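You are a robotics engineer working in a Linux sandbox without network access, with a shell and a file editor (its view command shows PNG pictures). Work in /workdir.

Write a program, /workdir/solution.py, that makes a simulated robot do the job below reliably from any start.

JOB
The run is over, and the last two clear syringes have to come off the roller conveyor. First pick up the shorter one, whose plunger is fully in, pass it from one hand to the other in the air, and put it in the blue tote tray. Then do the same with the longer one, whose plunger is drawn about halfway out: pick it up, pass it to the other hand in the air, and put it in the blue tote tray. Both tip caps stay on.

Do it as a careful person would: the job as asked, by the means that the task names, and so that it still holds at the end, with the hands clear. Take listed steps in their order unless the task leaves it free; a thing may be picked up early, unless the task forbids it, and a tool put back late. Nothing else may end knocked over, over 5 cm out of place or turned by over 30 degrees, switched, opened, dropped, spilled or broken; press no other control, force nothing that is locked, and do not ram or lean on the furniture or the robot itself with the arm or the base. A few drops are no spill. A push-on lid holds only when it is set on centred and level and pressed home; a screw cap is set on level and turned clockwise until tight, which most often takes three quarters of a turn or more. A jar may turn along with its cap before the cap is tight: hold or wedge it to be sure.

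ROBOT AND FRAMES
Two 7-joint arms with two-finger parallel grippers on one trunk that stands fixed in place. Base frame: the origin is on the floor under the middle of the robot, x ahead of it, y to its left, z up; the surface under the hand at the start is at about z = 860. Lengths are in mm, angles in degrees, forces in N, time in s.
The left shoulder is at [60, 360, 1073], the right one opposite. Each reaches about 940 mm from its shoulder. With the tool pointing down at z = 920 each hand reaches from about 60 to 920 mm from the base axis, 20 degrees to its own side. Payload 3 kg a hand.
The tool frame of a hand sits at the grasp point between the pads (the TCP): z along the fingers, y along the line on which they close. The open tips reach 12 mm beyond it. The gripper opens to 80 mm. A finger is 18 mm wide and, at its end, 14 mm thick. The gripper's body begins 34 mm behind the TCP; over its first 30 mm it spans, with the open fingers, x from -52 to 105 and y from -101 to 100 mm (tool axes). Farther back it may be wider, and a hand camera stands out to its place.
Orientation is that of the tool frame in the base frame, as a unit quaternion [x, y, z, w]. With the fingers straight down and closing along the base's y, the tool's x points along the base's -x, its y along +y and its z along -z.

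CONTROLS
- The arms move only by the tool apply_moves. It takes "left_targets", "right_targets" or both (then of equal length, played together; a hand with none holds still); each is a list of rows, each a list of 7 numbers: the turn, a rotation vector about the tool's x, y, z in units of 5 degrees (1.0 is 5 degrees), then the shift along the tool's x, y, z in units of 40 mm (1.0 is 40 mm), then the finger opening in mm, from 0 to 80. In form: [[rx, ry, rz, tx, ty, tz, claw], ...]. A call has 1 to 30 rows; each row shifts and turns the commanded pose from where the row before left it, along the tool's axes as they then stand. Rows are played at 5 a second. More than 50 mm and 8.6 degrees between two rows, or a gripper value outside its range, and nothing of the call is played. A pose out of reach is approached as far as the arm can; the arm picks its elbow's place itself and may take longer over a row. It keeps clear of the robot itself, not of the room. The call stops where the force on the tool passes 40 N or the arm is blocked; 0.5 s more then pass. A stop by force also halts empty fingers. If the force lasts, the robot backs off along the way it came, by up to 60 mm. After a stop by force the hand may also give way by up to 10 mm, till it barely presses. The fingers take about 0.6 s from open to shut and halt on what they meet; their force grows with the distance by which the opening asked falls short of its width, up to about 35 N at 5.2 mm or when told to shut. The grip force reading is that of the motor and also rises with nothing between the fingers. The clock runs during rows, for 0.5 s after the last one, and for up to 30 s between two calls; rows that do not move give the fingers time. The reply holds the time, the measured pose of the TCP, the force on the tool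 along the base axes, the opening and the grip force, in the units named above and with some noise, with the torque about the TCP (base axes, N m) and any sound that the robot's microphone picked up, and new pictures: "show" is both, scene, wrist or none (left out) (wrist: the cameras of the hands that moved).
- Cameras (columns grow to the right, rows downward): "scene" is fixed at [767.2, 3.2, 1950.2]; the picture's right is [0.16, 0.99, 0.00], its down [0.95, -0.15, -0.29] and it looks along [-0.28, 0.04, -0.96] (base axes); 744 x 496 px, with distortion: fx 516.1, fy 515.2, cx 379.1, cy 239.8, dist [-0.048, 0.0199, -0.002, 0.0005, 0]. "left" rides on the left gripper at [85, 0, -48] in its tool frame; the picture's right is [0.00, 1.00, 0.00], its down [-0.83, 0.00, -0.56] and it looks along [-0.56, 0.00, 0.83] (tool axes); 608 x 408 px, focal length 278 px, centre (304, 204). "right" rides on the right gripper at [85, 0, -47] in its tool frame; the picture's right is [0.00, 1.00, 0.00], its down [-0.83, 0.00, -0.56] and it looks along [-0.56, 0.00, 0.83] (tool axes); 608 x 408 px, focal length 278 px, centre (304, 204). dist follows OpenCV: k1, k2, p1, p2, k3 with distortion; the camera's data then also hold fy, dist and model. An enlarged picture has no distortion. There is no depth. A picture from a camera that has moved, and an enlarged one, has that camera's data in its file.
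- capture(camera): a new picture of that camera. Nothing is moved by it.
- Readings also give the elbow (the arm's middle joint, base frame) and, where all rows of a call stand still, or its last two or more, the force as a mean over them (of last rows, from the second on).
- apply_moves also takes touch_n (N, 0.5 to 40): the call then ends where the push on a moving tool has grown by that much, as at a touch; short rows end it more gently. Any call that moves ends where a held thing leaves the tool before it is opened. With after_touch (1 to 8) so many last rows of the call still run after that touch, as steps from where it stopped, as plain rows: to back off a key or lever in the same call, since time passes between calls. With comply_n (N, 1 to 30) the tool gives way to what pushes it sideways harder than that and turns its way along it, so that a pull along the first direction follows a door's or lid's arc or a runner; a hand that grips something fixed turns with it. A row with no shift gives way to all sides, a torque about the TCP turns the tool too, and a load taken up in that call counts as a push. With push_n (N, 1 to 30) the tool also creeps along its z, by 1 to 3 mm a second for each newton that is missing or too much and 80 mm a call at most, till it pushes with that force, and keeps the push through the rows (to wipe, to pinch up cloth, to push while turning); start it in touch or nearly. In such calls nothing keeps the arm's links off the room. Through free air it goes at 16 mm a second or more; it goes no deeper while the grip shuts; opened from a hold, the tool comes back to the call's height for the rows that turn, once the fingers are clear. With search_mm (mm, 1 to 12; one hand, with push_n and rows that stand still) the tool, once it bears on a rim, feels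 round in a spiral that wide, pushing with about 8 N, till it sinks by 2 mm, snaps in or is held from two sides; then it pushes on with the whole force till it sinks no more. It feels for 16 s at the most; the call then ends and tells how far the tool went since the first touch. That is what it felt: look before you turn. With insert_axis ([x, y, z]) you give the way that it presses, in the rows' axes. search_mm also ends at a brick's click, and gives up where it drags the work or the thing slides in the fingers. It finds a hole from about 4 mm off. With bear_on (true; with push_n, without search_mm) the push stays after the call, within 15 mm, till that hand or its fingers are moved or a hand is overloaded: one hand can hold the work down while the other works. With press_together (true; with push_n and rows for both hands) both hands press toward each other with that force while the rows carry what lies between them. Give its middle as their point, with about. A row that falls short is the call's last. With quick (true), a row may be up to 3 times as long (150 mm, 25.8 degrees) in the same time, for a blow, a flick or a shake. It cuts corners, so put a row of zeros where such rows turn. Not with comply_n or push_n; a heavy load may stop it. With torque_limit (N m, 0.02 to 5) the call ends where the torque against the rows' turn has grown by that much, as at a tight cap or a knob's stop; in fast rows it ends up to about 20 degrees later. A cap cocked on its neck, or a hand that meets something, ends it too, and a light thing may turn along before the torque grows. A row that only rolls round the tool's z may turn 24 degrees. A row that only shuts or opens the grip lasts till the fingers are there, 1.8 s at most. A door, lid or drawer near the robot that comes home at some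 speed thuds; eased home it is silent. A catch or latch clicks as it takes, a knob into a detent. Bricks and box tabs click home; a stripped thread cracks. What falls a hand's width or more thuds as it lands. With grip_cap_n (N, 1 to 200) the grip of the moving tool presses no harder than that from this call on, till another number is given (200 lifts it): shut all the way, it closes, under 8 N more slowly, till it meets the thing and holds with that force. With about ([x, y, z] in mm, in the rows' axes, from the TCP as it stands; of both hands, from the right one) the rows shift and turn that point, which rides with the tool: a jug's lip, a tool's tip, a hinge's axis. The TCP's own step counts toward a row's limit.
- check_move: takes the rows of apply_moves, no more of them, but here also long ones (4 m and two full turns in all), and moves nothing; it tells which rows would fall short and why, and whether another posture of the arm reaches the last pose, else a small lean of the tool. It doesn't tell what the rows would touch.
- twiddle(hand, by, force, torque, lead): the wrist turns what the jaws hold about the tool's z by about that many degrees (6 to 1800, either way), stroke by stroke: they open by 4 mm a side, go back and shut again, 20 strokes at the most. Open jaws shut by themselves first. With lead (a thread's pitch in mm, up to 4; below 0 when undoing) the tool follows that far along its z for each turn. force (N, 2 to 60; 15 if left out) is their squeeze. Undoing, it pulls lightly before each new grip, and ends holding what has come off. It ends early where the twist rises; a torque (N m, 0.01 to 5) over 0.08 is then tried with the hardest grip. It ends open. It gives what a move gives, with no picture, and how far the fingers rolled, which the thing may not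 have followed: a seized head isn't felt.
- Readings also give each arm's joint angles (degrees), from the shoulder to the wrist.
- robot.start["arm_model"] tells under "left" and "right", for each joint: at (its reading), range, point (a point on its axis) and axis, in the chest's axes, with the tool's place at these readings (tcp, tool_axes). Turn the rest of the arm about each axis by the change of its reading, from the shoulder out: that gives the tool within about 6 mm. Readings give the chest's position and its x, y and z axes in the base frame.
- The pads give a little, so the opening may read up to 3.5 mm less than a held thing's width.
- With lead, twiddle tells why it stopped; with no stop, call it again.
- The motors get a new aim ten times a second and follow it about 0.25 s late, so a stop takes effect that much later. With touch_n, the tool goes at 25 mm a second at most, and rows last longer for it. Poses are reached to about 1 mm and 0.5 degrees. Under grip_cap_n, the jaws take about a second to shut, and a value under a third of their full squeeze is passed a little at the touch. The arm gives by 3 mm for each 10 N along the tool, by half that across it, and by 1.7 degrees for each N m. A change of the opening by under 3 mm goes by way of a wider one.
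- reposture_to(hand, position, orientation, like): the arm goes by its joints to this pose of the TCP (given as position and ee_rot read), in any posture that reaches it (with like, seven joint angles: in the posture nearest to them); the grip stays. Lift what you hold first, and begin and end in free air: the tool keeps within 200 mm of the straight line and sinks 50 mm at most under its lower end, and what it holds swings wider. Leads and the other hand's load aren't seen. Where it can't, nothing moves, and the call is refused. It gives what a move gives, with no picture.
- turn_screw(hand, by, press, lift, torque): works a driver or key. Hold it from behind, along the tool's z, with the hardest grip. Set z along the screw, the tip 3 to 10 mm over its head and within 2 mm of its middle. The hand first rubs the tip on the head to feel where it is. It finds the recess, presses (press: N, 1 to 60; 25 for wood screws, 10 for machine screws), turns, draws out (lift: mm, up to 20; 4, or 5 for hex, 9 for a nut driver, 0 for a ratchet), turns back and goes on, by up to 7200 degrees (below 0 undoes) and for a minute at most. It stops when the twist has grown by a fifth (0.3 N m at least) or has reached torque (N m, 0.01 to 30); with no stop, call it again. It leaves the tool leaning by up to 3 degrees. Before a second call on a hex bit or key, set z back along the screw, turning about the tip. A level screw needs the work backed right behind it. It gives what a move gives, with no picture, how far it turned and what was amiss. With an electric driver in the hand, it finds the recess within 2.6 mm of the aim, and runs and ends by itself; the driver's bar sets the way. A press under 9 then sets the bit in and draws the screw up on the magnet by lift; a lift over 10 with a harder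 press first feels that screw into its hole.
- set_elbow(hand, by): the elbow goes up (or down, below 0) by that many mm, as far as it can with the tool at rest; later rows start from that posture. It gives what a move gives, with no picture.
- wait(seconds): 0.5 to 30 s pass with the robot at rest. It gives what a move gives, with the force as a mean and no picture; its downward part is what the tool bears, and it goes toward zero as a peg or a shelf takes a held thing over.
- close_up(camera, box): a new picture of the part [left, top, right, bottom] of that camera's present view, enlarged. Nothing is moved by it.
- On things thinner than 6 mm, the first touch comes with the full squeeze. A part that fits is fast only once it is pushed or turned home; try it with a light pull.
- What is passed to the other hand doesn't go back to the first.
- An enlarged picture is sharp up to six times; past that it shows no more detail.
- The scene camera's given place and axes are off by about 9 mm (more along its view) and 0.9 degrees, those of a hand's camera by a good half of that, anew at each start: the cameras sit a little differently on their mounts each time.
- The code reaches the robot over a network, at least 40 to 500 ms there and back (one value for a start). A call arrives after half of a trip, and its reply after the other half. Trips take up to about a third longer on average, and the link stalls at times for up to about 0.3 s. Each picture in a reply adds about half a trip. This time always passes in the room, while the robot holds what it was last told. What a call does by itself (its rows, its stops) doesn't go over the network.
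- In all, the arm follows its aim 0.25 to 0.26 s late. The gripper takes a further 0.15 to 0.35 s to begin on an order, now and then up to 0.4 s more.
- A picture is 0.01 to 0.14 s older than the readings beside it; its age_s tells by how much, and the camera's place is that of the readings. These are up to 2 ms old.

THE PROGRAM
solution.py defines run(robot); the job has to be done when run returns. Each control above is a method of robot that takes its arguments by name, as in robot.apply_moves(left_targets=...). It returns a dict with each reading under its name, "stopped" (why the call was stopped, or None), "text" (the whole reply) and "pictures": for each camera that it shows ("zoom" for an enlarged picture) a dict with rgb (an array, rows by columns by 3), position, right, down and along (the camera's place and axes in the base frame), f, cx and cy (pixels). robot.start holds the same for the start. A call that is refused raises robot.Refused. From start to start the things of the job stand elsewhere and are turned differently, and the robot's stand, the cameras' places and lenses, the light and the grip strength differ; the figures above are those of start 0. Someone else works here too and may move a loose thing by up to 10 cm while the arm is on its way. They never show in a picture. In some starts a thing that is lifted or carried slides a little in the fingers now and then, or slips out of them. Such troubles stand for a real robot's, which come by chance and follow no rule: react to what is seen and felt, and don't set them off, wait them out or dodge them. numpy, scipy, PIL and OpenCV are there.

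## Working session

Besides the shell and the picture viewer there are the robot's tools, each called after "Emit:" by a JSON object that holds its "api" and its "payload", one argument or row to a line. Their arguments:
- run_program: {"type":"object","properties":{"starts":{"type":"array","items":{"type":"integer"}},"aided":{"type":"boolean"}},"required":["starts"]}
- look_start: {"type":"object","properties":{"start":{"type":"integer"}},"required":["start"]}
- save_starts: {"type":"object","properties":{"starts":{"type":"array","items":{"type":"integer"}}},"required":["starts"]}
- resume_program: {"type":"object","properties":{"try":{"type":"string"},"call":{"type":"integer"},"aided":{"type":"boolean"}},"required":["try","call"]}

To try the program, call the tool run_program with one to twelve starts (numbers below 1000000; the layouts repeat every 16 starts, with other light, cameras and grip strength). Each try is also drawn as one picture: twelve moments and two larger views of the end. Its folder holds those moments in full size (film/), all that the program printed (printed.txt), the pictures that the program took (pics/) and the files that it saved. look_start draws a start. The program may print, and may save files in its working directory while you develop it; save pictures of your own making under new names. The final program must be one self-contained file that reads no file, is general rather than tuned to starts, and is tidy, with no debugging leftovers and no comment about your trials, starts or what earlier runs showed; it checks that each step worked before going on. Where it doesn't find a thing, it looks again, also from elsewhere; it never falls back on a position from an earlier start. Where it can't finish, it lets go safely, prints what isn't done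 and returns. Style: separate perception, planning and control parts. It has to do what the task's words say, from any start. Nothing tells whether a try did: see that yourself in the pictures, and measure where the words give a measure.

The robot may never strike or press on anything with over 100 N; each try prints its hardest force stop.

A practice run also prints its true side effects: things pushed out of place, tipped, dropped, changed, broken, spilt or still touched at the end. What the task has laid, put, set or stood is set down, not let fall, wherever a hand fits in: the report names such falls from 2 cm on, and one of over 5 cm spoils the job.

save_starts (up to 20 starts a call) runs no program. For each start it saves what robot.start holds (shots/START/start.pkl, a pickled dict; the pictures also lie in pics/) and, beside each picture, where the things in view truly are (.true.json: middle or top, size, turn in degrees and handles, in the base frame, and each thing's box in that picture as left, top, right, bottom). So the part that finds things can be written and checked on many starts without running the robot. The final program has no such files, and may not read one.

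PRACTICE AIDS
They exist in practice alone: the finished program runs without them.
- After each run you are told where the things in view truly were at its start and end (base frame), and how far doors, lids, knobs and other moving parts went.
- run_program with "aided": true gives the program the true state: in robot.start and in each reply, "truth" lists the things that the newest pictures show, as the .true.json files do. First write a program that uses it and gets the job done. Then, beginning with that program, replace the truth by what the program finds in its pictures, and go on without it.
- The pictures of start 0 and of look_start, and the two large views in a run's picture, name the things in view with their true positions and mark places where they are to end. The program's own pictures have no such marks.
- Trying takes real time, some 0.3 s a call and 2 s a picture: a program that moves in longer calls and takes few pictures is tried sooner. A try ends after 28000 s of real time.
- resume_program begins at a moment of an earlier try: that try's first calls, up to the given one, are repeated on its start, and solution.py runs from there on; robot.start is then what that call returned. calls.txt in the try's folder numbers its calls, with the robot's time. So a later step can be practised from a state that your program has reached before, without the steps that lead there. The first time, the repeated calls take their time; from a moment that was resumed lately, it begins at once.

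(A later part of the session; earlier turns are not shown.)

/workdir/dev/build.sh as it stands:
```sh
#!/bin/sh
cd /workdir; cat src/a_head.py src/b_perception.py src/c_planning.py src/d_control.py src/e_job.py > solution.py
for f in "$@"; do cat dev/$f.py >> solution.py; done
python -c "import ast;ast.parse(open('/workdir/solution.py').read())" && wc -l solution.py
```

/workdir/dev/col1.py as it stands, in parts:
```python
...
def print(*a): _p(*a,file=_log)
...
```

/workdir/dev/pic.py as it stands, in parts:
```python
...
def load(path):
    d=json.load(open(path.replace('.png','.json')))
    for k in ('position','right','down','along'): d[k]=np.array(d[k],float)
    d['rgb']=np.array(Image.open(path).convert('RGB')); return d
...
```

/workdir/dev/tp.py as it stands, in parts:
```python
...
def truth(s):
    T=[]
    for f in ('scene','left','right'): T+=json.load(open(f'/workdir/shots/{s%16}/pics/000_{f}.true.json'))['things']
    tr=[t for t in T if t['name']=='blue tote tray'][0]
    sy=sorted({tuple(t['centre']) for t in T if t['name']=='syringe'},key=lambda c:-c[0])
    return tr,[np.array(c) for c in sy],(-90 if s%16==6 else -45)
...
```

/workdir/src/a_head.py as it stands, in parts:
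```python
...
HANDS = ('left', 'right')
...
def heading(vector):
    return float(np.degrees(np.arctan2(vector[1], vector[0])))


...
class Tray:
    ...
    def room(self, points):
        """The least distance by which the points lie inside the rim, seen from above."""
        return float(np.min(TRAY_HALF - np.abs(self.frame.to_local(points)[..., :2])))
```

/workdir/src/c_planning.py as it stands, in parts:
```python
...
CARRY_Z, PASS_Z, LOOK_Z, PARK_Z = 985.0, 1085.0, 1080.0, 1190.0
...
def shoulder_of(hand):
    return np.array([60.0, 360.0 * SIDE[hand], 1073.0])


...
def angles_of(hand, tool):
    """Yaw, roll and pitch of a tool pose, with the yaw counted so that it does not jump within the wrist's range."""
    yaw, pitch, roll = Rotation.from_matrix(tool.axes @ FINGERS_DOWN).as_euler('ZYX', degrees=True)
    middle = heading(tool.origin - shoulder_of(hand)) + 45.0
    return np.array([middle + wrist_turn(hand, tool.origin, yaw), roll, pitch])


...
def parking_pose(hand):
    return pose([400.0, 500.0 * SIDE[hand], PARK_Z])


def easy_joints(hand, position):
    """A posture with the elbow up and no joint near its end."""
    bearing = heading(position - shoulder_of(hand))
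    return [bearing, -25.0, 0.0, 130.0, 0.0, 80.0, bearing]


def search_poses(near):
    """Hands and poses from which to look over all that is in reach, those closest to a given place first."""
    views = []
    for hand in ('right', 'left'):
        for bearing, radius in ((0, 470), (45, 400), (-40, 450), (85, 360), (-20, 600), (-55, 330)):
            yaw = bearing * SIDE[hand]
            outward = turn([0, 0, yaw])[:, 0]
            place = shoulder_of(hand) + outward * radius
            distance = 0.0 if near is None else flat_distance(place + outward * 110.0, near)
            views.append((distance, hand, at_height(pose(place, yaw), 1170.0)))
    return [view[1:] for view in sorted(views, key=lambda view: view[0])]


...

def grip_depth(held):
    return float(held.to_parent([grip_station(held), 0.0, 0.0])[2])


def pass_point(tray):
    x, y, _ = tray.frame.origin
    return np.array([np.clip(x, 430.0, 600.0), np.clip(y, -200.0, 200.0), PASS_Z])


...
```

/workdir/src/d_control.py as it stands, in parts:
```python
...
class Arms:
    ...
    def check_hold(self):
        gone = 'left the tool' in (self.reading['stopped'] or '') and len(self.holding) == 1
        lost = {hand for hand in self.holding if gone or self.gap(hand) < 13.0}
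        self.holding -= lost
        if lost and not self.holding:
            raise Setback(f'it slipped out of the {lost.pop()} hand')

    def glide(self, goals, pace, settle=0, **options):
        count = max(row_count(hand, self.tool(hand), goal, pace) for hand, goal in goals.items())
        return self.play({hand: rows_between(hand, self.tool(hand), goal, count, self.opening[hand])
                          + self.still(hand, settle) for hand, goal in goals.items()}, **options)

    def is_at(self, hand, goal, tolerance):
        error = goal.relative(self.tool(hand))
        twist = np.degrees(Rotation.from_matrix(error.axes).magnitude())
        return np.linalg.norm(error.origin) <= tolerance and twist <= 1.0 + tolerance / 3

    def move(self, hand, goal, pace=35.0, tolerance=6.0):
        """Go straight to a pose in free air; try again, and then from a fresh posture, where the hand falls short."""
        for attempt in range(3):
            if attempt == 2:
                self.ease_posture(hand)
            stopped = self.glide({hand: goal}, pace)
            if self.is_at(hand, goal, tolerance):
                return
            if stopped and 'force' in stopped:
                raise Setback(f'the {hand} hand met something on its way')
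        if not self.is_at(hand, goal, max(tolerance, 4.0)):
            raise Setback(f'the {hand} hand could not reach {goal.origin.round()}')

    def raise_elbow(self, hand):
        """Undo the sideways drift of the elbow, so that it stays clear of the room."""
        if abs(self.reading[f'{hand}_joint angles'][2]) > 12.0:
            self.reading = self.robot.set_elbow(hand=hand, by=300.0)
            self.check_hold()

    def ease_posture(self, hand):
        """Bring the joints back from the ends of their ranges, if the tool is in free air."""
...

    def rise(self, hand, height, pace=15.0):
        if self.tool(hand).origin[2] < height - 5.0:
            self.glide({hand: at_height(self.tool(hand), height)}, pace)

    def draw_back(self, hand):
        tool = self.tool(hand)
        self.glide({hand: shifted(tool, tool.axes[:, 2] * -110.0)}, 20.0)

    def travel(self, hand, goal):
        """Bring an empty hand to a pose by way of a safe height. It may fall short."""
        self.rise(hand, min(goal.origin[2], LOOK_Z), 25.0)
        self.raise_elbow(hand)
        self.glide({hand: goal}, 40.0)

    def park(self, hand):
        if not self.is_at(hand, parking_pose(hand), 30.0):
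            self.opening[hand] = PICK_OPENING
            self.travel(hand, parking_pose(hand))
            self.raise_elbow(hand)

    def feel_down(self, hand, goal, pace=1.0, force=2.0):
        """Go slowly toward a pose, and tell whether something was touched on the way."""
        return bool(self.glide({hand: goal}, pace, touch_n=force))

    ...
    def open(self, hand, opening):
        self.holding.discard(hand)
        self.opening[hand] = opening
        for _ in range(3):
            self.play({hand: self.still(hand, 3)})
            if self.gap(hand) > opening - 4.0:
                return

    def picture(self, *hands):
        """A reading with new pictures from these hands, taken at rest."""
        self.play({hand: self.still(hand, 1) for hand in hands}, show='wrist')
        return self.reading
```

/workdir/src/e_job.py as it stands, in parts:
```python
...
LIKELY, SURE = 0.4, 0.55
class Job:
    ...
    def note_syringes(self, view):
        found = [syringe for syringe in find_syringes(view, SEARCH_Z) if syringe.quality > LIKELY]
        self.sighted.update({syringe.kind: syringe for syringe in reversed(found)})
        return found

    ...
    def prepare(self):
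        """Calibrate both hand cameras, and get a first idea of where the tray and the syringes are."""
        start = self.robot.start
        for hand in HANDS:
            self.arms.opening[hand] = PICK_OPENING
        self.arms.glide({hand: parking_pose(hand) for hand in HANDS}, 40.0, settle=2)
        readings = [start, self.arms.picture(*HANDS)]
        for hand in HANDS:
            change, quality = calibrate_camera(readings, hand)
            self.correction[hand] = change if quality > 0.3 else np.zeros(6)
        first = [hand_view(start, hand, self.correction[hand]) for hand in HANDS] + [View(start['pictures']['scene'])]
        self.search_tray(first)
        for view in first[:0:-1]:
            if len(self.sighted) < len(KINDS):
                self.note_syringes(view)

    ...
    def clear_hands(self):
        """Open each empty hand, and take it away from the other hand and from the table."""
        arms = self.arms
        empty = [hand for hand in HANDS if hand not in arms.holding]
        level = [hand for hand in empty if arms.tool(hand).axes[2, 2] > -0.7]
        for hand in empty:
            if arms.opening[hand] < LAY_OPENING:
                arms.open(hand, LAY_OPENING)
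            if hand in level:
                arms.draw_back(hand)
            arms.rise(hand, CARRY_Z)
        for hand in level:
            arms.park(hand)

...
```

```bash
cd /workdir; cat > dev/j.py <<'E'
import sys,re
for d in sys.argv[1:]:
    print('==',d); last={}
    for l in open(d+'/log.txt'):
        m=re.match(r'(\d+) (\w+) (\w) \S+ t(\S+) p(\[[^]]*\]).*?J(\[[^]]*\]) E(\[[^]]*\])(.*)',l)
        if not m: continue
        f=lambda s:[int(float(x)) for x in s[1:-1].split()]
        J,E,p=f(m[6]),f(m[7]),f(m[5])
        if m[2]!='apply' or E[2]<1330 or 'block' in m[8]:
            print(m[1],m[2],m[3],m[4],p,J,E,'<-',last.get(m[3]) if m[2]!='apply' else '',m[8][-60:] if 'block' in m[8] else '')
        last[m[3]]=(J,E,m[4])
E
python dev/j.py runs/012_start12 runs/012_start15 | cut -c1-200
```

```text
== runs/012_start12
3 set_e r 13.0 [400, -500, 1191] [-17, -35, -4, 134, -2, 81, -20] [-51, -334, 1375] <- ([12, -39, -26, 134, -16, 83, -6], [-74, -425, 1368], '5.0') 
4 apply r 16.3 [731, -275, 1013] [-4, 26, 13, 92, -6, 63, 56] [271, -356, 1323] <-  
5 apply r 17.4 [730, -275, 1014] [-4, 26, 13, 92, -6, 63, 56] [270, -357, 1327] <-  
6 apply r 23.2 [751, -296, 925] [-4, 35, 11, 91, -8, 55, 55] [306, -357, 1284] <-  
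7 apply r 24.3 [751, -295, 925] [-4, 35, 11, 91, -8, 55, 55] [307, -360, 1286] <-  
8 apply r 25.9 [750, -297, 910] [-4, 36, 11, 92, -8, 53, 55] [311, -362, 1282] <-  
9 apply r 29.0 [751, -297, 901] [-4, 37, 11, 92, -8, 52, 55] [311, -357, 1276] <-  
10 apply r 31.9 [751, -297, 902] [-4, 37, 11, 92, -8, 53, 55] [311, -357, 1276] <-  
11 apply r 33.6 [752, -297, 914] [-4, 36, 11, 91, -8, 54, 55] [312, -362, 1281] <-  
12 apply r 35.1 [762, -286, 915] [-3, 38, 11, 88, -8, 56, 56] [316, -356, 1274] <-  
13 apply r 38.3 [763, -286, 898] [-2, 39, 10, 88, -8, 53, 56] [322, -357, 1269] <-  
14 apply r 40.4 [763, -286, 897] [-3, 39, 10, 88, -8, 53, 56] [324, -356, 1267] <-  
15 apply r 43.2 [762, -286, 983] [-3, 33, 11, 85, -6, 62, 55] [299, -356, 1293] <-  
16 apply r 44.3 [762, -286, 983] [-3, 33, 11, 85, -6, 62, 55] [299, -356, 1293] <-  
17 apply r 46.0 [770, -251, 983] [0, 35, 11, 81, -7, 64, 58] [306, -344, 1283] <-  
19 set_e r 52.8 [431, 173, 985] [42, 23, 15, 101, -7, 57, 60] [194, -214, 1332] <- ([28, 26, 31, 100, -15, 58, 65], [218, -228, 1330], '51.3') 
28 set_e r 72.7 [446, 65, 1085] [-5, 0, 38, 138, 116, 69, -53] [128, -317, 1387] <- ([-5, 0, 38, 138, 116, 69, -53], [128, -317, 1387], '71.5') 
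30 set_e r 77.7 [401, -502, 1189] [-41, -36, 14, 134, 8, 81, -31] [-16, -268, 1380] <- ([-41, -36, 14, 134, 8, 81, -31], [-16, -268, 1380], '76.6') 
49 set_e l 120.8 [399, 501, 1190] [-20, -35, -2, 134, -1, 80, -22] [-46, 326, 1377] <- ([-3, -36, -15, 134, -9, 81, -14], [-62, 380, 1374], '119.1') 
50 set_e r 122.0 [401, -502, 1189] [-41, -36, 14, 134, 8, 81, -31] [-16, -265, 1378] <- ([-41, -36, 14, 134, 8, 81, -31], [-16, -268, 1380], '77.7') 
64 apply r 157.3 [770, -250, 986] [-16, 40, 34, 80, -23, 67, 66] [318, -385, 1272] <-  
65 apply r 162.6 [430, 174, 986] [11, 33, 53, 100, -30, 62, 74] [258, -255, 1310] <-  
66 set_e r 164.2 [429, 175, 985] [23, 27, 37, 100, -19, 59, 67] [228, -236, 1324] <- ([11, 33, 53, 100, -30, 62, 74], [258, -255, 1310], '162.6') 
67 apply r 165.2 [429, 174, 985] [23, 27, 37, 100, -19, 59, 67] [228, -236, 1324] <-  
68 apply r 169.5 [449, 173, 1086] [-26, 89, 92, 131, 3, -14, -2] [381, -425, 1076] <-  
74 apply r 182.2 [448, 174, 1086] [-26, 89, 92, 131, 3, -14, -2] [381, -425, 1076] <-  
75 apply r 184.3 [448, 64, 1084] [-47, 89, 92, 145, 3, -8, -1] [334, -537, 1079] <-  
76 set_e r 187.8 [448, 64, 1084] [-53, 30, 92, 136, 104, 44, -62] [218, -436, 1347] <- ([-47, 89, 92, 145, 3, -8, -1], [334, -537, 1079], '184.3') 
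77 apply r 191.8 [416, -317, 1155] [-139, 49, 142, 144, 1, 70, 11] [-54, -524, 1332] <-  ething outside); the commanded pose is now the measured one 
78 set_e r 193.4 [416, -317, 1155] [-161, 40, 158, 144, 17, 73, -3] [-64, -437, 1368] <- ([-139, 49, 142, 144, 1, 70, 11], [-54, -524, 1332], '191.8') 
90 set_e r 224.7 [416, -317, 1155] [-160, 40, 158, 144, 16, 73, -3] [-64, -436, 1363] <- ([-161, 40, 158, 144, 17, 73, -3], [-64, -437, 1368], '193.4') 
91 apply r 226.2 [410, -378, 1168] [-156, 42, 151, 140, 1, 78, 2] [-72, -458, 1356] <-  arm was blocked; the commanded pose is now the measured one 
92 set_e r 227.6 [410, -379, 1168] [-162, 40, 156, 140, 5, 78, -2] [-71, -437, 1366] <- ([-156, 42, 151, 140, 1, 78, 2], [-72, -458, 1356], '226.2') 
== runs/012_start15
3 set_e r 13.5 [399, -503, 1191] [-12, -35, -8, 134, -5, 81, -18] [-54, -348, 1378] <- ([12, -40, -26, 133, -17, 84, -6], [-74, -428, 1366], '5.2') 
4 apply r 16.7 [736, -267, 1009] [1, 27, 8, 91, -4, 63, 55] [275, -344, 1318] <-  
5 apply r 17.7 [735, -267, 1009] [1, 27, 8, 91, -4, 62, 55] [275, -345, 1318] <-  
6 apply r 23.1 [744, -295, 927] [0, 33, 7, 93, -4, 54, 53] [300, -353, 1294] <-  
7 apply r 24.0 [744, -294, 927] [0, 33, 7, 93, -4, 54, 53] [302, -350, 1293] <-  
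8 apply r 25.7 [752, -296, 907] [0, 36, 6, 92, -5, 53, 53] [312, -352, 1283] <-  
9 apply r 28.4 [752, -296, 902] [0, 36, 6, 92, -5, 52, 53] [312, -351, 1280] <-  
10 apply r 31.4 [751, -297, 902] [0, 36, 6, 92, -5, 52, 53] [312, -351, 1280] <-  
11 apply r 32.9 [752, -296, 914] [0, 35, 6, 92, -5, 53, 53] [308, -353, 1284] <-  
12 apply r 34.3 [763, -286, 915] [1, 38, 6, 88, -5, 55, 54] [316, -348, 1274] <-  
13 apply r 37.2 [764, -286, 900] [1, 39, 6, 88, -5, 53, 54] [324, -348, 1269] <-  
14 apply r 38.6 [764, -286, 899] [1, 39, 6, 88, -5, 53, 54] [323, -346, 1268] <-  
15 apply r 41.1 [763, -286, 982] [1, 33, 6, 85, -4, 62, 53] [300, -346, 1292] <-  
16 apply r 42.1 [763, -286, 982] [1, 33, 6, 85, -4, 63, 53] [300, -346, 1292] <-  
17 apply r 43.9 [786, -234, 984] [5, 39, 7, 74, -4, 67, 57] [322, -327, 1264] <-  
18 apply r 49.2 [430, 201, 984] [35, 29, 26, 95, -14, 60, 65] [216, -208, 1316] <-  
19 set_e r 50.7 [430, 201, 984] [52, 26, 5, 95, -3, 59, 58] [184, -186, 1320] <- ([35, 29, 26, 95, -14, 60, 65], [216, -208, 1316], '49.2') 
20 apply r 51.7 [430, 201, 983] [52, 26, 5, 95, -3, 59, 58] [185, -186, 1321] <-  
30 set_e r 71.1 [446, 88, 1084] [3, 2, 33, 136, 118, 66, -55] [139, -312, 1384] <- ([3, 2, 33, 136, 118, 66, -55], [139, -311, 1386], '70.0') 
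32 apply l 78.8 [317, 301, 1080] [-1, -57, 12, 162, 10, 74, -34] [-164, 342, 1314] <-  
33 apply l 79.8 [316, 301, 1080] [-1, -57, 12, 162, 10, 75, -34] [-159, 339, 1314] <-  
40 apply l 97.5 [316, 303, 1080] [0, -58, 11, 163, 9, 74, -33] [-160, 344, 1310] <-  
41 apply l 98.4 [316, 304, 1080] [0, -57, 11, 163, 9, 74, -33] [-162, 345, 1310] <-  
43 apply r 105.6 [798, -140, 1009] [3, 50, 26, 55, -20, 78, 70] [348, -310, 1215] <-  
44 apply r 107.3 [799, -138, 1008] [3, 51, 26, 54, -20, 78, 70] [350, -309, 1214] <-  
45 apply r 113.4 [800, -139, 1082] [8, 55, 24, 34, -20, 93, 67] [356, -286, 1191] <-  
46 set_e r 114.5 [800, -139, 1082] [8, 55, 24, 34, -20, 93, 67] [355, -286, 1192] <- ([8, 55, 24, 34, -20, 93, 67], [356, -286, 1191], '113.4') 
62 apply r 157.3 [787, -235, 985] [-9, 43, 27, 72, -20, 70, 64] [332, -363, 1256] <-  
63 apply r 162.6 [428, 198, 984] [19, 34, 46, 95, -27, 63, 73] [253, -231, 1303] <-  
64 set_e r 164.2 [427, 199, 984] [37, 27, 23, 96, -12, 59, 64] [212, -205, 1321] <- ([19, 34, 46, 95, -27, 63, 73], [253, -231, 1303], '162.6') 
65 apply r 165.1 [427, 199, 984] [37, 28, 23, 96, -12, 59, 64] [211, -206, 1316] <-  
66 apply r 169.8 [449, 198, 1084] [-20, 93, 100, 123, 40, -16, -39] [386, -392, 1069] <-  
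73 apply r 183.0 [449, 198, 1084] [-20, 93, 100, 123, 40, -16, -39] [386, -392, 1069] <-  
74 apply r 185.0 [448, 89, 1083] [-41, 90, 99, 139, 44, -10, -37] [354, -506, 1084] <-  
75 set_e r 188.3 [449, 89, 1083] [-32, 8, 69, 135, 115, 62, -56] [159, -331, 1381] <- ([-41, 90, 99, 139, 44, -10, -37], [354, -506, 1084], '185.0') 
77 set_e r 193.9 [399, -501, 1189] [-45, -37, 17, 134, 10, 82, -33] [-12, -257, 1373] <- ([-62, -41, 29, 134, 19, 84, -42], [23, -205, 1360], '192.5') 
```

```bash
cd /workdir; cut -c1-170 runs/012_start15/log.txt | sed 's/ J\[.*E\[[^]]*\]//' | awk '/calibrate|find_syr|^##|!!/ || /^4[2-9] /' | head -40
```

```text
   = calibrate_camera [[ 3.1 -2.6  2.   0.   0.   0.2] 0.62]
   = calibrate_camera [[ 4.8  2.1  4.9  0.   0.  -0.2] 0.69]
   = find_syringes [<[ 630.4 -394.9  876.2] yaw-44 d30 q0.71> <[ 741.7 -279.7  875.8] yaw-44 d0 q0.70>]
## transfer shorter
## locate shorter [right left] None
   = find_syringes [<[ 734.2 -280.3  886.8] yaw-45 d0 q0.77> <[ 809.3 -146.9  874.8] yaw-46 d28 q0.41> <[ 663.2 -238.4  912.2] yaw-136 d7 q0.34>]
## pick_up right <[ 733.7 -279.4  890.1] yaw-45 d0 q0.79>
## pass_over right
## lay_down left
## transfer longer
## locate longer [right left] None
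42 apply l n6 t101.1 p[ 403.5  500.6 1189.2] g34.2 F[-1.  -0.7 -0.2]   
43 apply r n15 t105.6 p[ 798.8 -140.  1009.4] g34.6 F[0.2 0.  0.2]   
44 apply r n1 t107.3 p[ 799.2 -138.9 1008.6] g34.6 F[-0.3  1.   0.2] {'show': 'wrist'}  
   = find_syringes []
45 apply r n3 t113.4 p[ 800.4 -139.2 1082. ] g34.6 F[ 0.5 -0.5  0. ]   
46 set_e r n0 t114.5 p[ 800.3 -139.3 1082.5] g34.6 F[-0.3 -0.8 -0.2] {'hand': 'right', 'by': 300.0}  
47 apply r n14 t118.3 p[ 404.2 -494.2 1187.9] g34.6 F[0.4 0.3 0.4]   
48 capture {'camera': 'scene'}
   = find_syringes [<[349.7 242.4 887.5] yaw-36 d0 q0.76> <[ 630.  -393.3  879.2] yaw-44 d32 q0.72>]
49 apply r n8 t126.2 p[ 618.6 -388.6 1017.5] g34.6 F[0.6 0.3 1.2]   
   = find_syringes [<[ 622.1 -392.7  888.5] yaw-45 d33 q0.79>]
## pick_up right <[ 622.  -392.6  889.4] yaw-45 d33 q0.80>
## pass_over right
## lay_down left
## finish
```

```bash
cd /workdir; python - <<'E'
p='src/d_control.py'; s=open(p).read()
old=s[s.index('    def raise_elbow'):s.index('    def rise')]
new='''    def reposture(self, hand, goal):
        """Go by the joints to a pose in free air, ending with the elbow up, and tell whether that was allowed."""
        try:
            self.reading = self.robot.reposture_to(hand=hand, position=goal.origin.tolist(),
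                                                   orientation=Rotation.from_matrix(goal.axes).as_quat().tolist(),
                                                   like=easy_joints(hand, goal))
        except self.robot.Refused:
            return False
        self.check_hold()
        return True

    def raise_elbow(self, hand):
        """Undo the sideways drift of the elbow, so that it stays clear of the room."""
        tool = self.tool(hand)
        if points_down(tool) and tool.origin[2] > CARRY_Z - 10.0 and abs(self.reading[f'{hand}_joint angles'][2]) > 10.0:
            self.reposture(hand, tool)

'''
s=s.replace(old,new)
s=s.replace('''            if attempt == 2:
                self.ease_posture(hand)''','''            if attempt:
                self.raise_elbow(hand)''')
old=s[s.index('    def travel'):s.index('    def feel_down')]
new='''    def travel(self, hand, goal):
        """Bring an empty hand to a pose by way of a safe height. It may fall short."""
        self.rise(hand, LOOK_Z if goal.origin[2] > LOOK_Z else goal.origin[2], 25.0)
        if goal.origin[2] < LOOK_Z or not self.reposture(hand, goal):
            self.glide({hand: goal}, 40.0)
        self.raise_elbow(hand)

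    def park(self, hand):
        if not self.is_at(hand, parking_pose(hand), 30.0):
            self.travel(hand, parking_pose(hand))

'''
new=new.replace("LOOK_Z if goal.origin[2] > LOOK_Z else goal.origin[2]","min(goal.origin[2], LOOK_Z)")
s=s.replace(old,new)
s=s.replace("tool.axes[:, 2] * -110.0","tool.axes[:, 2] * -140.0")
open(p,'w').write(s)

p='src/c_planning.py'; s=open(p).read()
old=s[s.index('def easy_joints'):s.index('def search_poses')]
new='''def points_down(tool):
    return tool.axes[2, 2] < -0.7


def easy_joints(hand, tool):
    """Roughly the posture that reaches a pose from above, with the elbow up."""
    bearing = heading(tool.origin - shoulder_of(hand))
    return [bearing, 0.0, 0.0, 120.0, 0.0, 70.0, bearing - float(angles_of(hand, tool)[0])]


'''
s=s.replace(old,new)
old=s[s.index('def grip_depth'):s.index('def pass_point')]
s=s.replace(old,'')
open(p,'w').write(s)

p='src/e_job.py'; s=open(p).read()
s=s.replace('''        self.sighted.update({syringe.kind: syringe for syringe in reversed(found)})
''','''        for syringe in reversed(found):
            if syringe.quality > SURE or syringe.kind not in self.sighted:
                self.sighted[syringe.kind] = syringe
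''')
s=s.replace("if arms.tool(hand).axes[2, 2] > -0.7]","if not points_down(arms.tool(hand))]")
s=s.replace('''        readings = [start, self.arms.picture(*HANDS)]
        for hand in HANDS:
''','''        readings = [start, self.arms.picture(*HANDS)]
        for hand in HANDS:
            self.arms.raise_elbow(hand)
''')
open(p,'w').write(s)
E
dev/build.sh hook; python - <<'E'
import pickle
for s in range(16):
    r=pickle.load(open(f'/workdir/shots/{s}/start.pkl','rb')); print(s,r['left_position'],r['right_position'],r['left_elbow'],r['right_elbow'])
E
```

```text
1142 solution.py
0 [384.0, 441.1, 1184.7] [568.3, -2.9, 1159.7] [-85.3, 342.8, 1364.9] [177.7, -278.5, 1367.9]
1 [416.7, 414.4, 1128.9] [613.5, -41.2, 1213.4] [-57.2, 352.0, 1377.2] [203.1, -282.1, 1354.6]
2 [531.8, 239.3, 1196.2] [626.3, -289.6, 1123.2] [61.6, 348.3, 1397.2] [155.8, -349.1, 1385.6]
3 [585.3, 205.3, 1154.0] [558.1, -258.1, 1128.2] [124.1, 338.2, 1391.5] [91.3, -347.9, 1395.4]
4 [359.3, 532.1, 1137.8] [484.7, 18.5, 1188.3] [-64.3, 297.1, 1369.1] [126.1, -303.5, 1387.3]
5 [419.9, 385.3, 1217.0] [538.3, -5.9, 1209.6] [-58.2, 370.6, 1379.2] [157.0, -294.3, 1375.6]
6 [332.5, -45.8, 1176.1] [372.2, -428.6, 1164.3] [47.0, 343.7, 1401.1] [-98.5, -337.4, 1356.2]
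7 [561.7, 361.4, 1149.0] [519.1, -113.7, 1165.8] [84.5, 359.9, 1400.2] [95.6, -337.1, 1394.1]
8 [576.2, 182.7, 1156.7] [517.4, -242.3, 1162.1] [120.8, 340.2, 1392.2] [52.5, -349.8, 1398.4]
9 [478.2, 321.3, 1139.2] [588.7, -193.3, 1140.0] [-0.5, 357.3, 1395.2] [131.3, -339.3, 1389.5]
10 [477.3, 449.6, 1204.7] [484.2, 31.9, 1125.9] [5.8, 356.3, 1394.4] [134.4, -292.6, 1385.9]
11 [409.8, 533.4, 1176.7] [484.7, 18.9, 1177.1] [-25.4, 332.3, 1386.8] [127.5, -299.9, 1387.3]
12 [339.2, 391.9, 1208.1] [513.0, -29.5, 1188.8] [-133.6, 365.1, 1338.6] [122.9, -313.8, 1389.0]
13 [515.6, 201.4, 1167.8] [459.5, -292.9, 1221.2] [60.0, 349.9, 1399.2] [-14.1, -358.2, 1391.7]
14 [350.7, 485.7, 1134.1] [527.9, 5.5, 1118.2] [-97.2, 312.2, 1354.4] [154.6, -287.7, 1378.9]
15 [443.0, 497.4, 1185.3] [566.6, 80.7, 1126.8] [-11.1, 339.5, 1392.5] [206.3, -238.1, 1335.4]
```

Emit:
{"api": "run_program", "payload": {
  "starts": [12,15,37,46]
}}

```text
start 12: the program ran to its end; ended at 220 s after 80 calls; force stops 0; side effects: none; picture: runs/013_start12/film.png
truly, at the start (base frame, mm): syringe middle [735.0, -281.0, 890.0], turned 45.0 degrees; blue tote tray middle [429.0, 172.0, 882.0], turned -142.0 degrees; syringe middle [623.0, -394.0, 890.0], turned -135.0 degrees; tip cap middle [688.0, -234.0, 891.0], turned 45.0 degrees; batch card middle [619.0, 202.0, 860.0], turned 139.0 degrees; tip cap middle [577.0, -347.0, 890.0], turned -135.0 degrees; conveyor emergency stop middle [786.0, 232.0, 951.0], slid to 0.0 (shut 0.0, open 8.0)
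truly, at the end (base frame, mm): syringe middle [411.0, 149.0, 875.0], turned -140.0 degrees; blue tote tray middle [429.0, 172.0, 882.0], turned -142.0 degrees; syringe middle [446.0, 199.0, 875.0], turned 38.0 degrees; roller chain middle [606.0, -399.0, 879.0], slid to -0.0 (shut -4.0, open 36.0); tip cap middle [404.0, 250.0, 872.0], turned 38.0 degrees; tip cap middle [370.0, 200.0, 872.0], turned -140.0 degrees
truly, parts that move: conveyor emergency stop slides from 0 (shut) to 8 (open) mm: 0 at the start, 0 to 0 on the way, 0 at the end; roller chain slides from -4 (shut) to 36 (open) mm: -0 at the start, -0 to -0 on the way, -0 at the end; syringe plunger slides from 0 (shut) to 66 (open) mm: 35 at the start, -0 to 35 on the way, -0 at the end; speed dial turns from 0 (shut) to 100 (open) degrees: 50 at the start, 50 to 50 on the way, 50 at the end; line main switch turns from 0 (shut) to 90 (open) degrees: 90 at the start, 90 to 90 on the way, 90 at the end; kitchen scale tare button slides from 0 (shut) to 2 (open) mm: -0 at the start, -0 to -0 on the way, -0 at the end
The shorter syringe is in the tray.
The longer syringe is in the tray.

start 15: the program ran to its end; ended at 202 s after 82 calls; force stops 0; side effects: none; picture: runs/013_start15/film.png
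truly, at the start (base frame, mm): syringe middle [735.0, -281.0, 890.0], turned 45.0 degrees; blue tote tray middle [361.0, 269.0, 882.0], turned -127.0 degrees; syringe middle [623.0, -394.0, 890.0], turned -135.0 degrees; batch card middle [602.0, 218.0, 860.0], turned 139.0 degrees; conveyor emergency stop middle [786.0, 232.0, 951.0], slid to 0.0 (shut 0.0, open 8.0); speed dial middle [844.0, 193.0, 933.0], turned to 50.0 degrees (shut 0.0, open 100.0); line main switch middle [851.0, 297.0, 932.0], turned to 90.0 degrees (shut 0.0, open 90.0); tip cap middle [688.0, -234.0, 891.0], turned 45.0 degrees; kitchen scale tare button middle [733.0, 485.0, 879.0], slid to -0.0 (shut 0.0, open 2.0); kitchen scale middle [711.0, 385.0, 869.0], turned 135.0 degrees; counter zero button middle [892.0, 264.0, 929.0], slid to -0.0 (shut 0.0, open 4.0); jog button middle [922.0, 235.0, 929.0], slid to -0.0 (shut 0.0, open 4.0)
truly, at the end (base frame, mm): syringe middle [352.0, 244.0, 875.0], turned -125.0 degrees; blue tote tray middle [361.0, 269.0, 882.0], turned -127.0 degrees; syringe middle [372.0, 300.0, 875.0], turned 53.0 degrees; tip cap middle [319.0, 338.0, 872.0], turned 53.0 degrees; roller chain middle [606.0, -399.0, 879.0], slid to -0.0 (shut -4.0, open 36.0); syringe plunger middle [417.0, 267.0, 878.0], slid to 35.0 (shut 0.0, open 66.0); tip cap middle [299.0, 283.0, 872.0], turned -125.0 degrees; syringe plunger middle [369.0, 232.0, 876.0], slid to 0.0 (shut 0.0, open 66.0)
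truly, parts that move: conveyor emergency stop slides from 0 (shut) to 8 (open) mm: 0 at the start, 0 to 0 on the way, 0 at the end; speed dial turns from 0 (shut) to 100 (open) degrees: 50 at the start, 50 to 50 on the way, 50 at the end; line main switch turns from 0 (shut) to 90 (open) degrees: 90 at the start, 90 to 90 on the way, 90 at the end; kitchen scale tare button slides from 0 (shut) to 2 (open) mm: -0 at the start, -0 to -0 on the way, -0 at the end; counter zero button slides from 0 (shut) to 4 (open) mm: -0 at the start, -0 to -0 on the way, -0 at the end; jog button slides from 0 (shut) to 4 (open) mm: -0 at the start, -0 to -0 on the way, -0 at the end; roller chain slides from -4 (shut) to 36 (open) mm: -0 at the start, -0 to -0 on the way, -0 at the end; syringe plunger slides from 0 (shut) to 66 (open) mm: 35 at the start, -0 to 35 on the way, 0 at the end
The shorter syringe is in the tray.
The longer syringe is in the tray.

start 37: the program ran to its end; ended at 183 s after 79 calls; force stops 0; side effects: none; picture: runs/013_start37/film.png
truly, at the start (base frame, mm): syringe middle [664.0, -281.0, 890.0], turned 45.0 degrees; blue tote tray middle [404.0, 181.0, 882.0], turned -99.0 degrees; syringe middle [553.0, -394.0, 890.0], turned -135.0 degrees; kitchen scale tare button middle [662.0, 485.0, 879.0], slid to -0.0 (shut 0.0, open 2.0); kitchen scale middle [640.0, 385.0, 869.0], turned 135.0 degrees; conveyor emergency stop middle [716.0, 232.0, 951.0], slid to 0.0 (shut 0.0, open 8.0); batch card middle [675.0, 117.0, 860.0], turned 139.0 degrees; speed dial middle [773.0, 193.0, 933.0], turned to 50.0 degrees (shut 0.0, open 100.0); line main switch middle [781.0, 297.0, 932.0], turned to 90.0 degrees (shut 0.0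, open 90.0); tip cap middle [617.0, -234.0, 891.0], turned 45.0 degrees
truly, at the end (base frame, mm): syringe middle [408.0, 150.0, 875.0], turned -98.0 degrees; blue tote tray middle [404.0, 181.0, 882.0], turned -99.0 degrees; syringe middle [398.0, 213.0, 875.0], turned 80.0 degrees; roller chain middle [535.0, -399.0, 879.0], slid to -0.0 (shut -4.0, open 36.0); kitchen scale tare button middle [662.0, 485.0, 879.0], slid to -0.0 (shut 0.0, open 2.0); kitchen scale middle [640.0, 385.0, 869.0], turned 135.0 degrees; tip cap middle [333.0, 224.0, 872.0], turned 80.0 degrees; syringe plunger middle [453.0, 205.0, 878.0], slid to 35.0 (shut 0.0, open 66.0)
truly, parts that move: kitchen scale tare button slides from 0 (shut) to 2 (open) mm: -0 at the start, -0 to -0 on the way, -0 at the end; conveyor emergency stop slides from 0 (shut) to 8 (open) mm: 0 at the start, 0 to 0 on the way, 0 at the end; speed dial turns from 0 (shut) to 100 (open) degrees: 50 at the start, 50 to 50 on the way, 50 at the end; line main switch turns from 0 (shut) to 90 (open) degrees: 90 at the start, 90 to 90 on the way, 90 at the end; roller chain slides from -4 (shut) to 36 (open) mm: -0 at the start, -0 to -0 on the way, -0 at the end; syringe plunger slides from 0 (shut) to 66 (open) mm: 35 at the start, -0 to 35 on the way, 35 at the end; syringe box lid turns from 0 (shut) to 125 (open) degrees: 110.2 at the start, 110.2 to 110.2 on the way, 110.2 at the end; conveyor start button slides from 0 (shut) to 4 (open) mm: -0 at the start, -0 to -0 on the way, -0 at the end
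The shorter syringe is in the tray.
The longer syringe is in the tray.

start 46: the program ran to its end; ended at 185 s after 80 calls; force stops 0; side effects: none; picture: runs/013_start46/film.png
truly, at the start (base frame, mm): syringe middle [664.0, -351.0, 890.0], turned 45.0 degrees; blue tote tray middle [348.0, 177.0, 882.0], turned 88.0 degrees; syringe middle [553.0, -465.0, 890.0], turned -135.0 degrees; conveyor emergency stop middle [716.0, 161.0, 951.0], slid to 0.0 (shut 0.0, open 8.0); speed dial middle [773.0, 122.0, 933.0], turned to 50.0 degrees (shut 0.0, open 100.0); batch card middle [696.0, -17.0, 860.0], turned 139.0 degrees; kitchen scale tare button middle [662.0, 414.0, 879.0], slid to -0.0 (shut 0.0, open 2.0); kitchen scale middle [640.0, 315.0, 869.0], turned 135.0 degrees; line main switch middle [781.0, 226.0, 932.0], turned to 90.0 degrees (shut 0.0, open 90.0); counter zero button middle [822.0, 194.0, 929.0], slid to -0.0 (shut 0.0, open 4.0); jog button middle [851.0, 164.0, 929.0], slid to -0.0 (shut 0.0, open 4.0)
truly, at the end (base frame, mm): syringe middle [354.0, 150.0, 875.0], turned -91.0 degrees; blue tote tray middle [348.0, 177.0, 882.0], turned 88.0 degrees; syringe middle [338.0, 207.0, 875.0], turned 88.0 degrees; roller chain middle [535.0, -470.0, 879.0], slid to -0.0 (shut -4.0, open 36.0); kitchen scale tare button middle [662.0, 414.0, 879.0], slid to -0.0 (shut 0.0, open 2.0); syringe plunger middle [394.0, 206.0, 878.0], slid to 35.0 (shut 0.0, open 66.0); kitchen scale middle [640.0, 315.0, 869.0], turned 135.0 degrees; tip cap middle [272.0, 210.0, 872.0], turned 88.0 degrees
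truly, parts that move: conveyor emergency stop slides from 0 (shut) to 8 (open) mm: 0 at the start, 0 to 0 on the way, 0 at the end; speed dial turns from 0 (shut) to 100 (open) degrees: 50 at the start, 50 to 50 on the way, 50 at the end; kitchen scale tare button slides from 0 (shut) to 2 (open) mm: -0 at the start, -0 to -0 on the way, -0 at the end; line main switch turns from 0 (shut) to 90 (open) degrees: 90 at the start, 90 to 90 on the way, 90 at the end; counter zero button slides from 0 (shut) to 4 (open) mm: -0 at the start, -0 to -0 on the way, -0 at the end; jog button slides from 0 (shut) to 4 (open) mm: -0 at the start, -0 to -0 on the way, -0 at the end; roller chain slides from -4 (shut) to 36 (open) mm: -0 at the start, -0 to -0 on the way, -0 at the end; syringe plunger slides from 0 (shut) to 66 (open) mm: 35 at the start, -0 to 35 on the way, 35 at the end
The shorter syringe is in the tray.
The longer syringe is in the tray.
```

```bash
cd /workdir; cat > dev/j.py <<'E'
import sys,re
import numpy as np
for d in sys.argv[1:]:
    out=[];last={};J3={'l':0,'r':0};Ez={'l':2000,'r':2000};ev=[]
    for l in open(d+'/log.txt'):
        if l.startswith('!!') or 'REFUSED' in l or 'HEARD' in l or ('STOP' in l and 'touch_n' not in l): ev.append(re.sub(r' +',' ',l.strip())[:230])
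        m=re.match(r'(\d+) (\w+) (\w) \S+ t(\S+) p(\[[^]]*\]).*?J(\[[^]]*\]) E(\[[^]]*\])(.*)',l)
        if not m: continue
        f=lambda s:[int(float(x)) for x in s[1:-1].split()]
        J,E,p=f(m[6]),f(m[7]),f(m[5]); h=m[3]
        J3[h]=max(J3[h],abs(J[2])); Ez[h]=min(Ez[h],E[2])
        if m[2]!='apply': out.append(f"{m[1]}{h}:{last.get(h)}>{J[2]}")
        last[h]=J[2]
    print(d[5:],'maxJ3',J3,'minElbowZ',Ez,' '.join(out))
    for e in ev: print('    ',e)
E
python dev/j.py runs/013*; grep -E "^(1[6-9]|2[0-9]) " runs/013_start12/log.txt | sed -E 's/ +/ /g' | cut -c1-170
```

```text
013_start12 maxJ3 {'l': 48, 'r': 26} minElbowZ {'l': 1374, 'r': 1268} 3l:-14>-14 4r:-26>0 6r:18>-6 21r:15>0 30r:13>0 41l:0>-15 42l:-15>-15 44r:18>2 59r:20>0 68r:12>0 79l:-6>-17 80l:-17>-17
013_start15 maxJ3 {'l': 67, 'r': 29} minElbowZ {'l': 1309, 'r': 1262} 3r:-26>0 5r:18>-5 20r:14>0 31r:23>0 43l:11>-21 44l:-21>-21 46r:18>-5 61r:17>0 70r:23>0 81l:-12>-19 82l:-19>-18
013_start37 maxJ3 {'l': 63, 'r': 30} minElbowZ {'l': 1348, 'r': 1308} 3r:-30>0 5r:24>-10 20r:12>2 29r:18>0 40l:28>-21 41l:-21>-21 43r:20>6 58r:29>-2 67r:12>0 78l:6>-18 79l:-18>-18
013_start46 maxJ3 {'l': 63, 'r': 30} minElbowZ {'l': 1298, 'r': 1314} 3r:-25>0 6r:20>-11 21r:13>2 30r:18>0 41l:28>-21 42l:-21>-21 44r:14>5 59r:30>-2 68r:12>0 79l:14>-16 80l:-16>-16
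16 apply r n3 t51.2 p[ 762.7 -286. 899.8] g17.3 F[ 0. -0.7 5.8] J[10 38 -5 89 4 53 49] E[ 319 -320 1271] {'grip_cap_n': 200.0} 
17 apply r n9 t53.9 p[ 762. -285.6 981.2] g17.2 F[ 0. 0.5 -0.1] J[10 33 -5 85 4 62 49] E[ 297 -326 1294] 
18 apply r n1 t55.0 p[ 762. -285.3 982.1] g17.2 F[ 0. -0.2 0.3] J[10 33 -5 85 4 62 49] E[ 297 -326 1294] {'show': 'wrist'} 
19 apply r n2 t56.7 p[ 769.9 -249.4 983.9] g17.2 F[-0.4 -0.5 0.1] J[12 35 -5 81 3 64 53] E[ 303 -311 1283] 
20 apply r n22 t62.0 p[429.8 171.1 983.9] g17.1 F[ 0. -0.8 -0.7] J[ 42 22 15 102 -7 56 60] E[ 190 -219 1338] 
21 repos r n0 t63.5 p[429.7 171.4 984.4] g17.1 F[-0.1 -0.2 -0.6] J[ 55 22 0 102 0 56 55] E[ 171 -200 1338] {'hand': 'right'} 
22 apply r n1 t64.6 p[429.7 171.3 984.4] g17.1 F[ 0. 0. -0.8] J[ 55 22 0 102 0 56 55] E[ 171 -200 1338] {'show': 'wrist'} 
23 apply r n14 t68.8 p[ 447.3 172.7 1084.5] g17.1 F[ 0.7 0. -1. ] J[ 25 11 20 124 123 58 -56] E[ 174 -274 1366] 
24 apply l n14 t72.6 p[ 414.4 308.4 1085.7] g45.1 F[ 0.2 0.3 -0.8] J[ 20 -14 -46 150 64 99 -51] E[ 64 421 1391] 
25 apply l n4 t74.3 p[ 412.7 218.5 1082.8] g45.1 F[ 1. -0.7 -1.2] J[ 25 -18 -36 156 75 88 -50] E[ 46 420 1394] 
26 apply l n5 t76.2 p[ 411.5 178.9 1085.8] g45.1 F[ 0.2 0. -0.3] J[ 28 -20 -32 157 82 83 -50] E[ 44 417 1394] 
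27 apply l n3 t78.3 p[ 411.5 179.1 1085.4] g17.0 F[ 0.3 -0.3 -0.2] J[ 28 -20 -32 157 82 83 -50] E[ 44 417 1394] {'grip_cap_n': 200.0} 
28 apply r n3 t80.3 p[ 446.5 172.7 1084.2] g44.8 F[0.3 0.4 1.3] J[ 25 11 20 124 123 58 -56] E[ 173 -278 1368] 
29 apply r n8 t82.9 p[ 445.3 32.4 1084.2] g44.8 F[ 0.2 0. -0.3] J[ 16 -3 13 142 113 72 -53] E[ 118 -324 1392] 
```

```bash
cd /workdir; python - <<'E'
import pickle,pprint
s=pickle.load(open('/workdir/shots/0/start.pkl','rb'))
pprint.pprint(s['arm_model']['left'],width=200)
E
grep -E "^(3[1-9]|4[0-2]) " runs/013_start15/log.txt | sed -E 's/ +/ /g' | cut -c1-130;  grep -E "^(2[2-9]) " runs/013_start15/log.txt | sed -E 's/ +/ /g' | cut -c1-130
```

```text
{'at': [-9.55, -41.23, -3.31, 139.4, -2.2, 81.8, -11.72],
 'axis': [[0.0, 0.0, -1.0], [-0.1659, 0.9861, 0.0], [0.6499, 0.1094, -0.7521], [-0.2085, 0.9773, -0.038], [-0.9691, -0.2012, 0.1429], [-0.2032, 0.9791, 0.0], [0.0002, 0.0001, 1.0]],
 'point': [[60.0, 360.0, 0.0], [60.0, 360.0, 0.0], [-145.4, 325.4, 237.7], [-85.1, 340.4, 291.9], [297.9, 423.2, 318.7], [297.9, 423.2, 318.7], [384.1, 441.0, 211.7]],
 'range': [[-164.0, 164.0], [-99.0, 99.0], [-164.0, 164.0], [6.0, 174.0], [-164.0, 164.0], [-33.0, 179.0], [-209.0, 119.0]],
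 'slides': [False, False, False, False, False, False, False],
 'tcp': [384.1, 441.0, 111.7],
 'tool_axes': [[-1.0, -0.0001, 0.0002], [-0.0001, 1.0, -0.0001], [-0.0002, -0.0001, -1.0]]}
31 repos r n0 t83.5 p[ 399.7 -500.3 1189.5] g45.1 F[0.5 0.6 0.2] J[-22 -35 0 135 0 80 -22] E[ -43 -317 1379] {'hand': 'right'} 
32 apply l n16 t87.5 p[ 315.9 302. 1080.4] g17.7 F[0.4 1. 0.6] J[ -1 -58 12 163 11 75 -34] E[-164 338 1309] 
33 apply l n1 t88.5 p[ 315.9 301.8 1080.6] g17.7 F[ 0.1 -0.5 -0.6] J[ -1 -58 12 162 11 75 -34] E[-164 338 1309] {'show': 'wrist'} 
34 apply l n8 t91.6 p[341.4 247.2 945.6] g17.7 F[-0.6 0.4 0.1] J[ 4 -35 22 170 18 44 -28] E[ -59 335 1375] 
35 apply l n1 t92.5 p[341. 252.9 948.6] g17.7 F[-0.4 0.7 -0.6] J[ 3 -36 22 171 18 45 -29] E[ -62 335 1372] 
36 apply l n1 t93.5 p[341. 252.8 948.6] g17.7 F[-0.2 -0.4 0.4] J[ 3 -36 22 171 18 45 -29] E[ -62 335 1372] {'show': 'wrist'} 
37 apply l n19 t98.2 p[342. 251.8 890.4] g17.7 F[ 0.3 -0.3 -0.2] J[ 1 -23 26 173 20 30 -28] E[ 5 325 1392] {'touch_n': 2.5} 
38 apply l n25 t101.3 p[342.4 251.8 880.3] g17.7 F[ 0.4 -0.3 0.4] J[ 1 -20 26 173 19 27 -28] E[ 22 324 1393] {'touch_n': 2.0} STOP
39 apply l n3 t102.9 p[342.5 251.8 880.3] g28.3 F[0.2 0.6 0.6] J[ 1 -20 26 173 19 27 -28] E[ 22 324 1393] 
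40 apply l n9 t105.4 p[342.3 252.6 986.3] g28.3 F[ 0.5 0.2 -0.4] J[ 3 -41 21 168 17 53 -28] E[ -92 338 1361] 
41 apply l n5 t107.2 p[ 317. 304. 1080.3] g28.3 F[-0.1 -0.2 -0.1] J[ -1 -58 11 163 10 74 -34] E[-163 342 1310] 
42 apply l n1 t108.1 p[ 317.2 304.5 1080.3] g28.3 F[ 0.6 -0.5 -0.4] J[ -1 -57 11 162 10 74 -34] E[-161 340 1311] {'show': 'wrist'}
22 apply r n14 t65.2 p[ 446.1 200.5 1085.8] g17.4 F[ 0.2 0. -0.2] J[ 19 15 29 120 123 53 -57] E[ 191 -273 1360] 
23 apply l n14 t68.8 p[ 407.8 335. 1086.3] g44.6 F[0. 0. 0.3] J[ -3 -10 -28 149 64 105 -52] E[ 72 397 1399] 
24 apply l n4 t70.3 p[ 410.9 240.5 1082.1] g44.6 F[0.1 0.4 0.1] J[ 3 -16 -19 156 76 95 -51] E[ 50 385 1399] 
25 apply l n1 t71.3 p[ 412.9 244.1 1086.8] g44.6 F[-0.9 -0.9 -1. ] J[ 3 -16 -19 156 76 95 -51] E[ 50 387 1397] 
26 apply l n5 t73.0 p[ 411.5 206.1 1087.1] g44.6 F[0.2 0.3 0.2] J[ 6 -18 -15 158 82 91 -50] E[ 42 384 1399] 
27 apply l n1 t74.0 p[ 410.1 204. 1085.2] g44.6 F[ 0.1 -0.7 0.3] J[ 6 -18 -15 158 82 91 -51] E[ 40 384 1400] 
28 apply l n3 t75.8 p[ 410.1 204. 1085.2] g17.7 F[-0.7 -0.7 0.1] J[ 6 -18 -15 158 82 91 -51] E[ 40 384 1400] {'grip_cap_n': 200.0}
29 apply r n3 t77.5 p[ 445.4 201. 1085.2] g45.1 F[ 1. -0.2 0. ] J[ 19 15 29 120 124 53 -58] E[ 192 -273 1360] 
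```

```bash
cd /workdir; python - <<'E'
exec(open('dev/tp.py').read())
for s in range(16):
    tr,sy,y=truth(s); c=np.array(tr['centre'])
    print(s,c[:2],tr['yaw'],'dL',round(np.hypot(c[0]-60,c[1]-360)),'dR',round(np.hypot(c[0]-60,c[1]+360)),[ (tuple(int(v) for v in x[:2]), round(np.hypot(x[0]-60,x[1]+360))) for x in sy])
E
```

```text
0 [479. 257.] 58.0 dL 431 dR 746 [((735, -281), 680), ((623, -394), 564)]
1 [363. 136.] -60.0 dL 377 dR 581 [((664, -351), 604), ((553, -465), 504)]
2 [496.  27.] -162.0 dL 549 dR 583 [((699, -387), 640), ((588, -500), 546)]
3 [520. -18.] -38.0 dL 595 dR 573 [((699, -387), 640), ((588, -500), 546)]
4 [354. 233.] -24.0 dL 320 dR 662 [((699, -316), 641), ((588, -429), 532)]
5 [404. 181.] -99.0 dL 388 dR 641 [((664, -281), 609), ((553, -394), 494)]
6 [ 443. -262.] -119.0 dL 730 dR 395 [((321, -668), 404), ((163, -669), 326)]
7 [529.  78.] 39.0 dL 547 dR 642 [((664, -281), 609), ((553, -394), 494)]
8 [501. -19.] -49.0 dL 581 dR 557 [((664, -351), 604), ((553, -465), 504)]
9 [554.  79.] 149.0 dL 568 dR 661 [((770, -316), 711), ((659, -429), 603)]
10 [419. 202.] -42.0 dL 392 dR 667 [((699, -316), 641), ((588, -429), 532)]
11 [388. 214.] 26.0 dL 359 dR 661 [((735, -281), 680), ((623, -394), 564)]
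12 [429. 172.] -142.0 dL 414 dR 647 [((735, -281), 680), ((623, -394), 564)]
13 [610. -56.] 128.0 dL 690 dR 628 [((699, -316), 641), ((588, -429), 532)]
14 [348. 177.] 88.0 dL 341 dR 609 [((664, -351), 604), ((553, -465), 504)]
15 [361. 269.] -127.0 dL 314 dR 697 [((735, -281), 680), ((623, -394), 564)]
```

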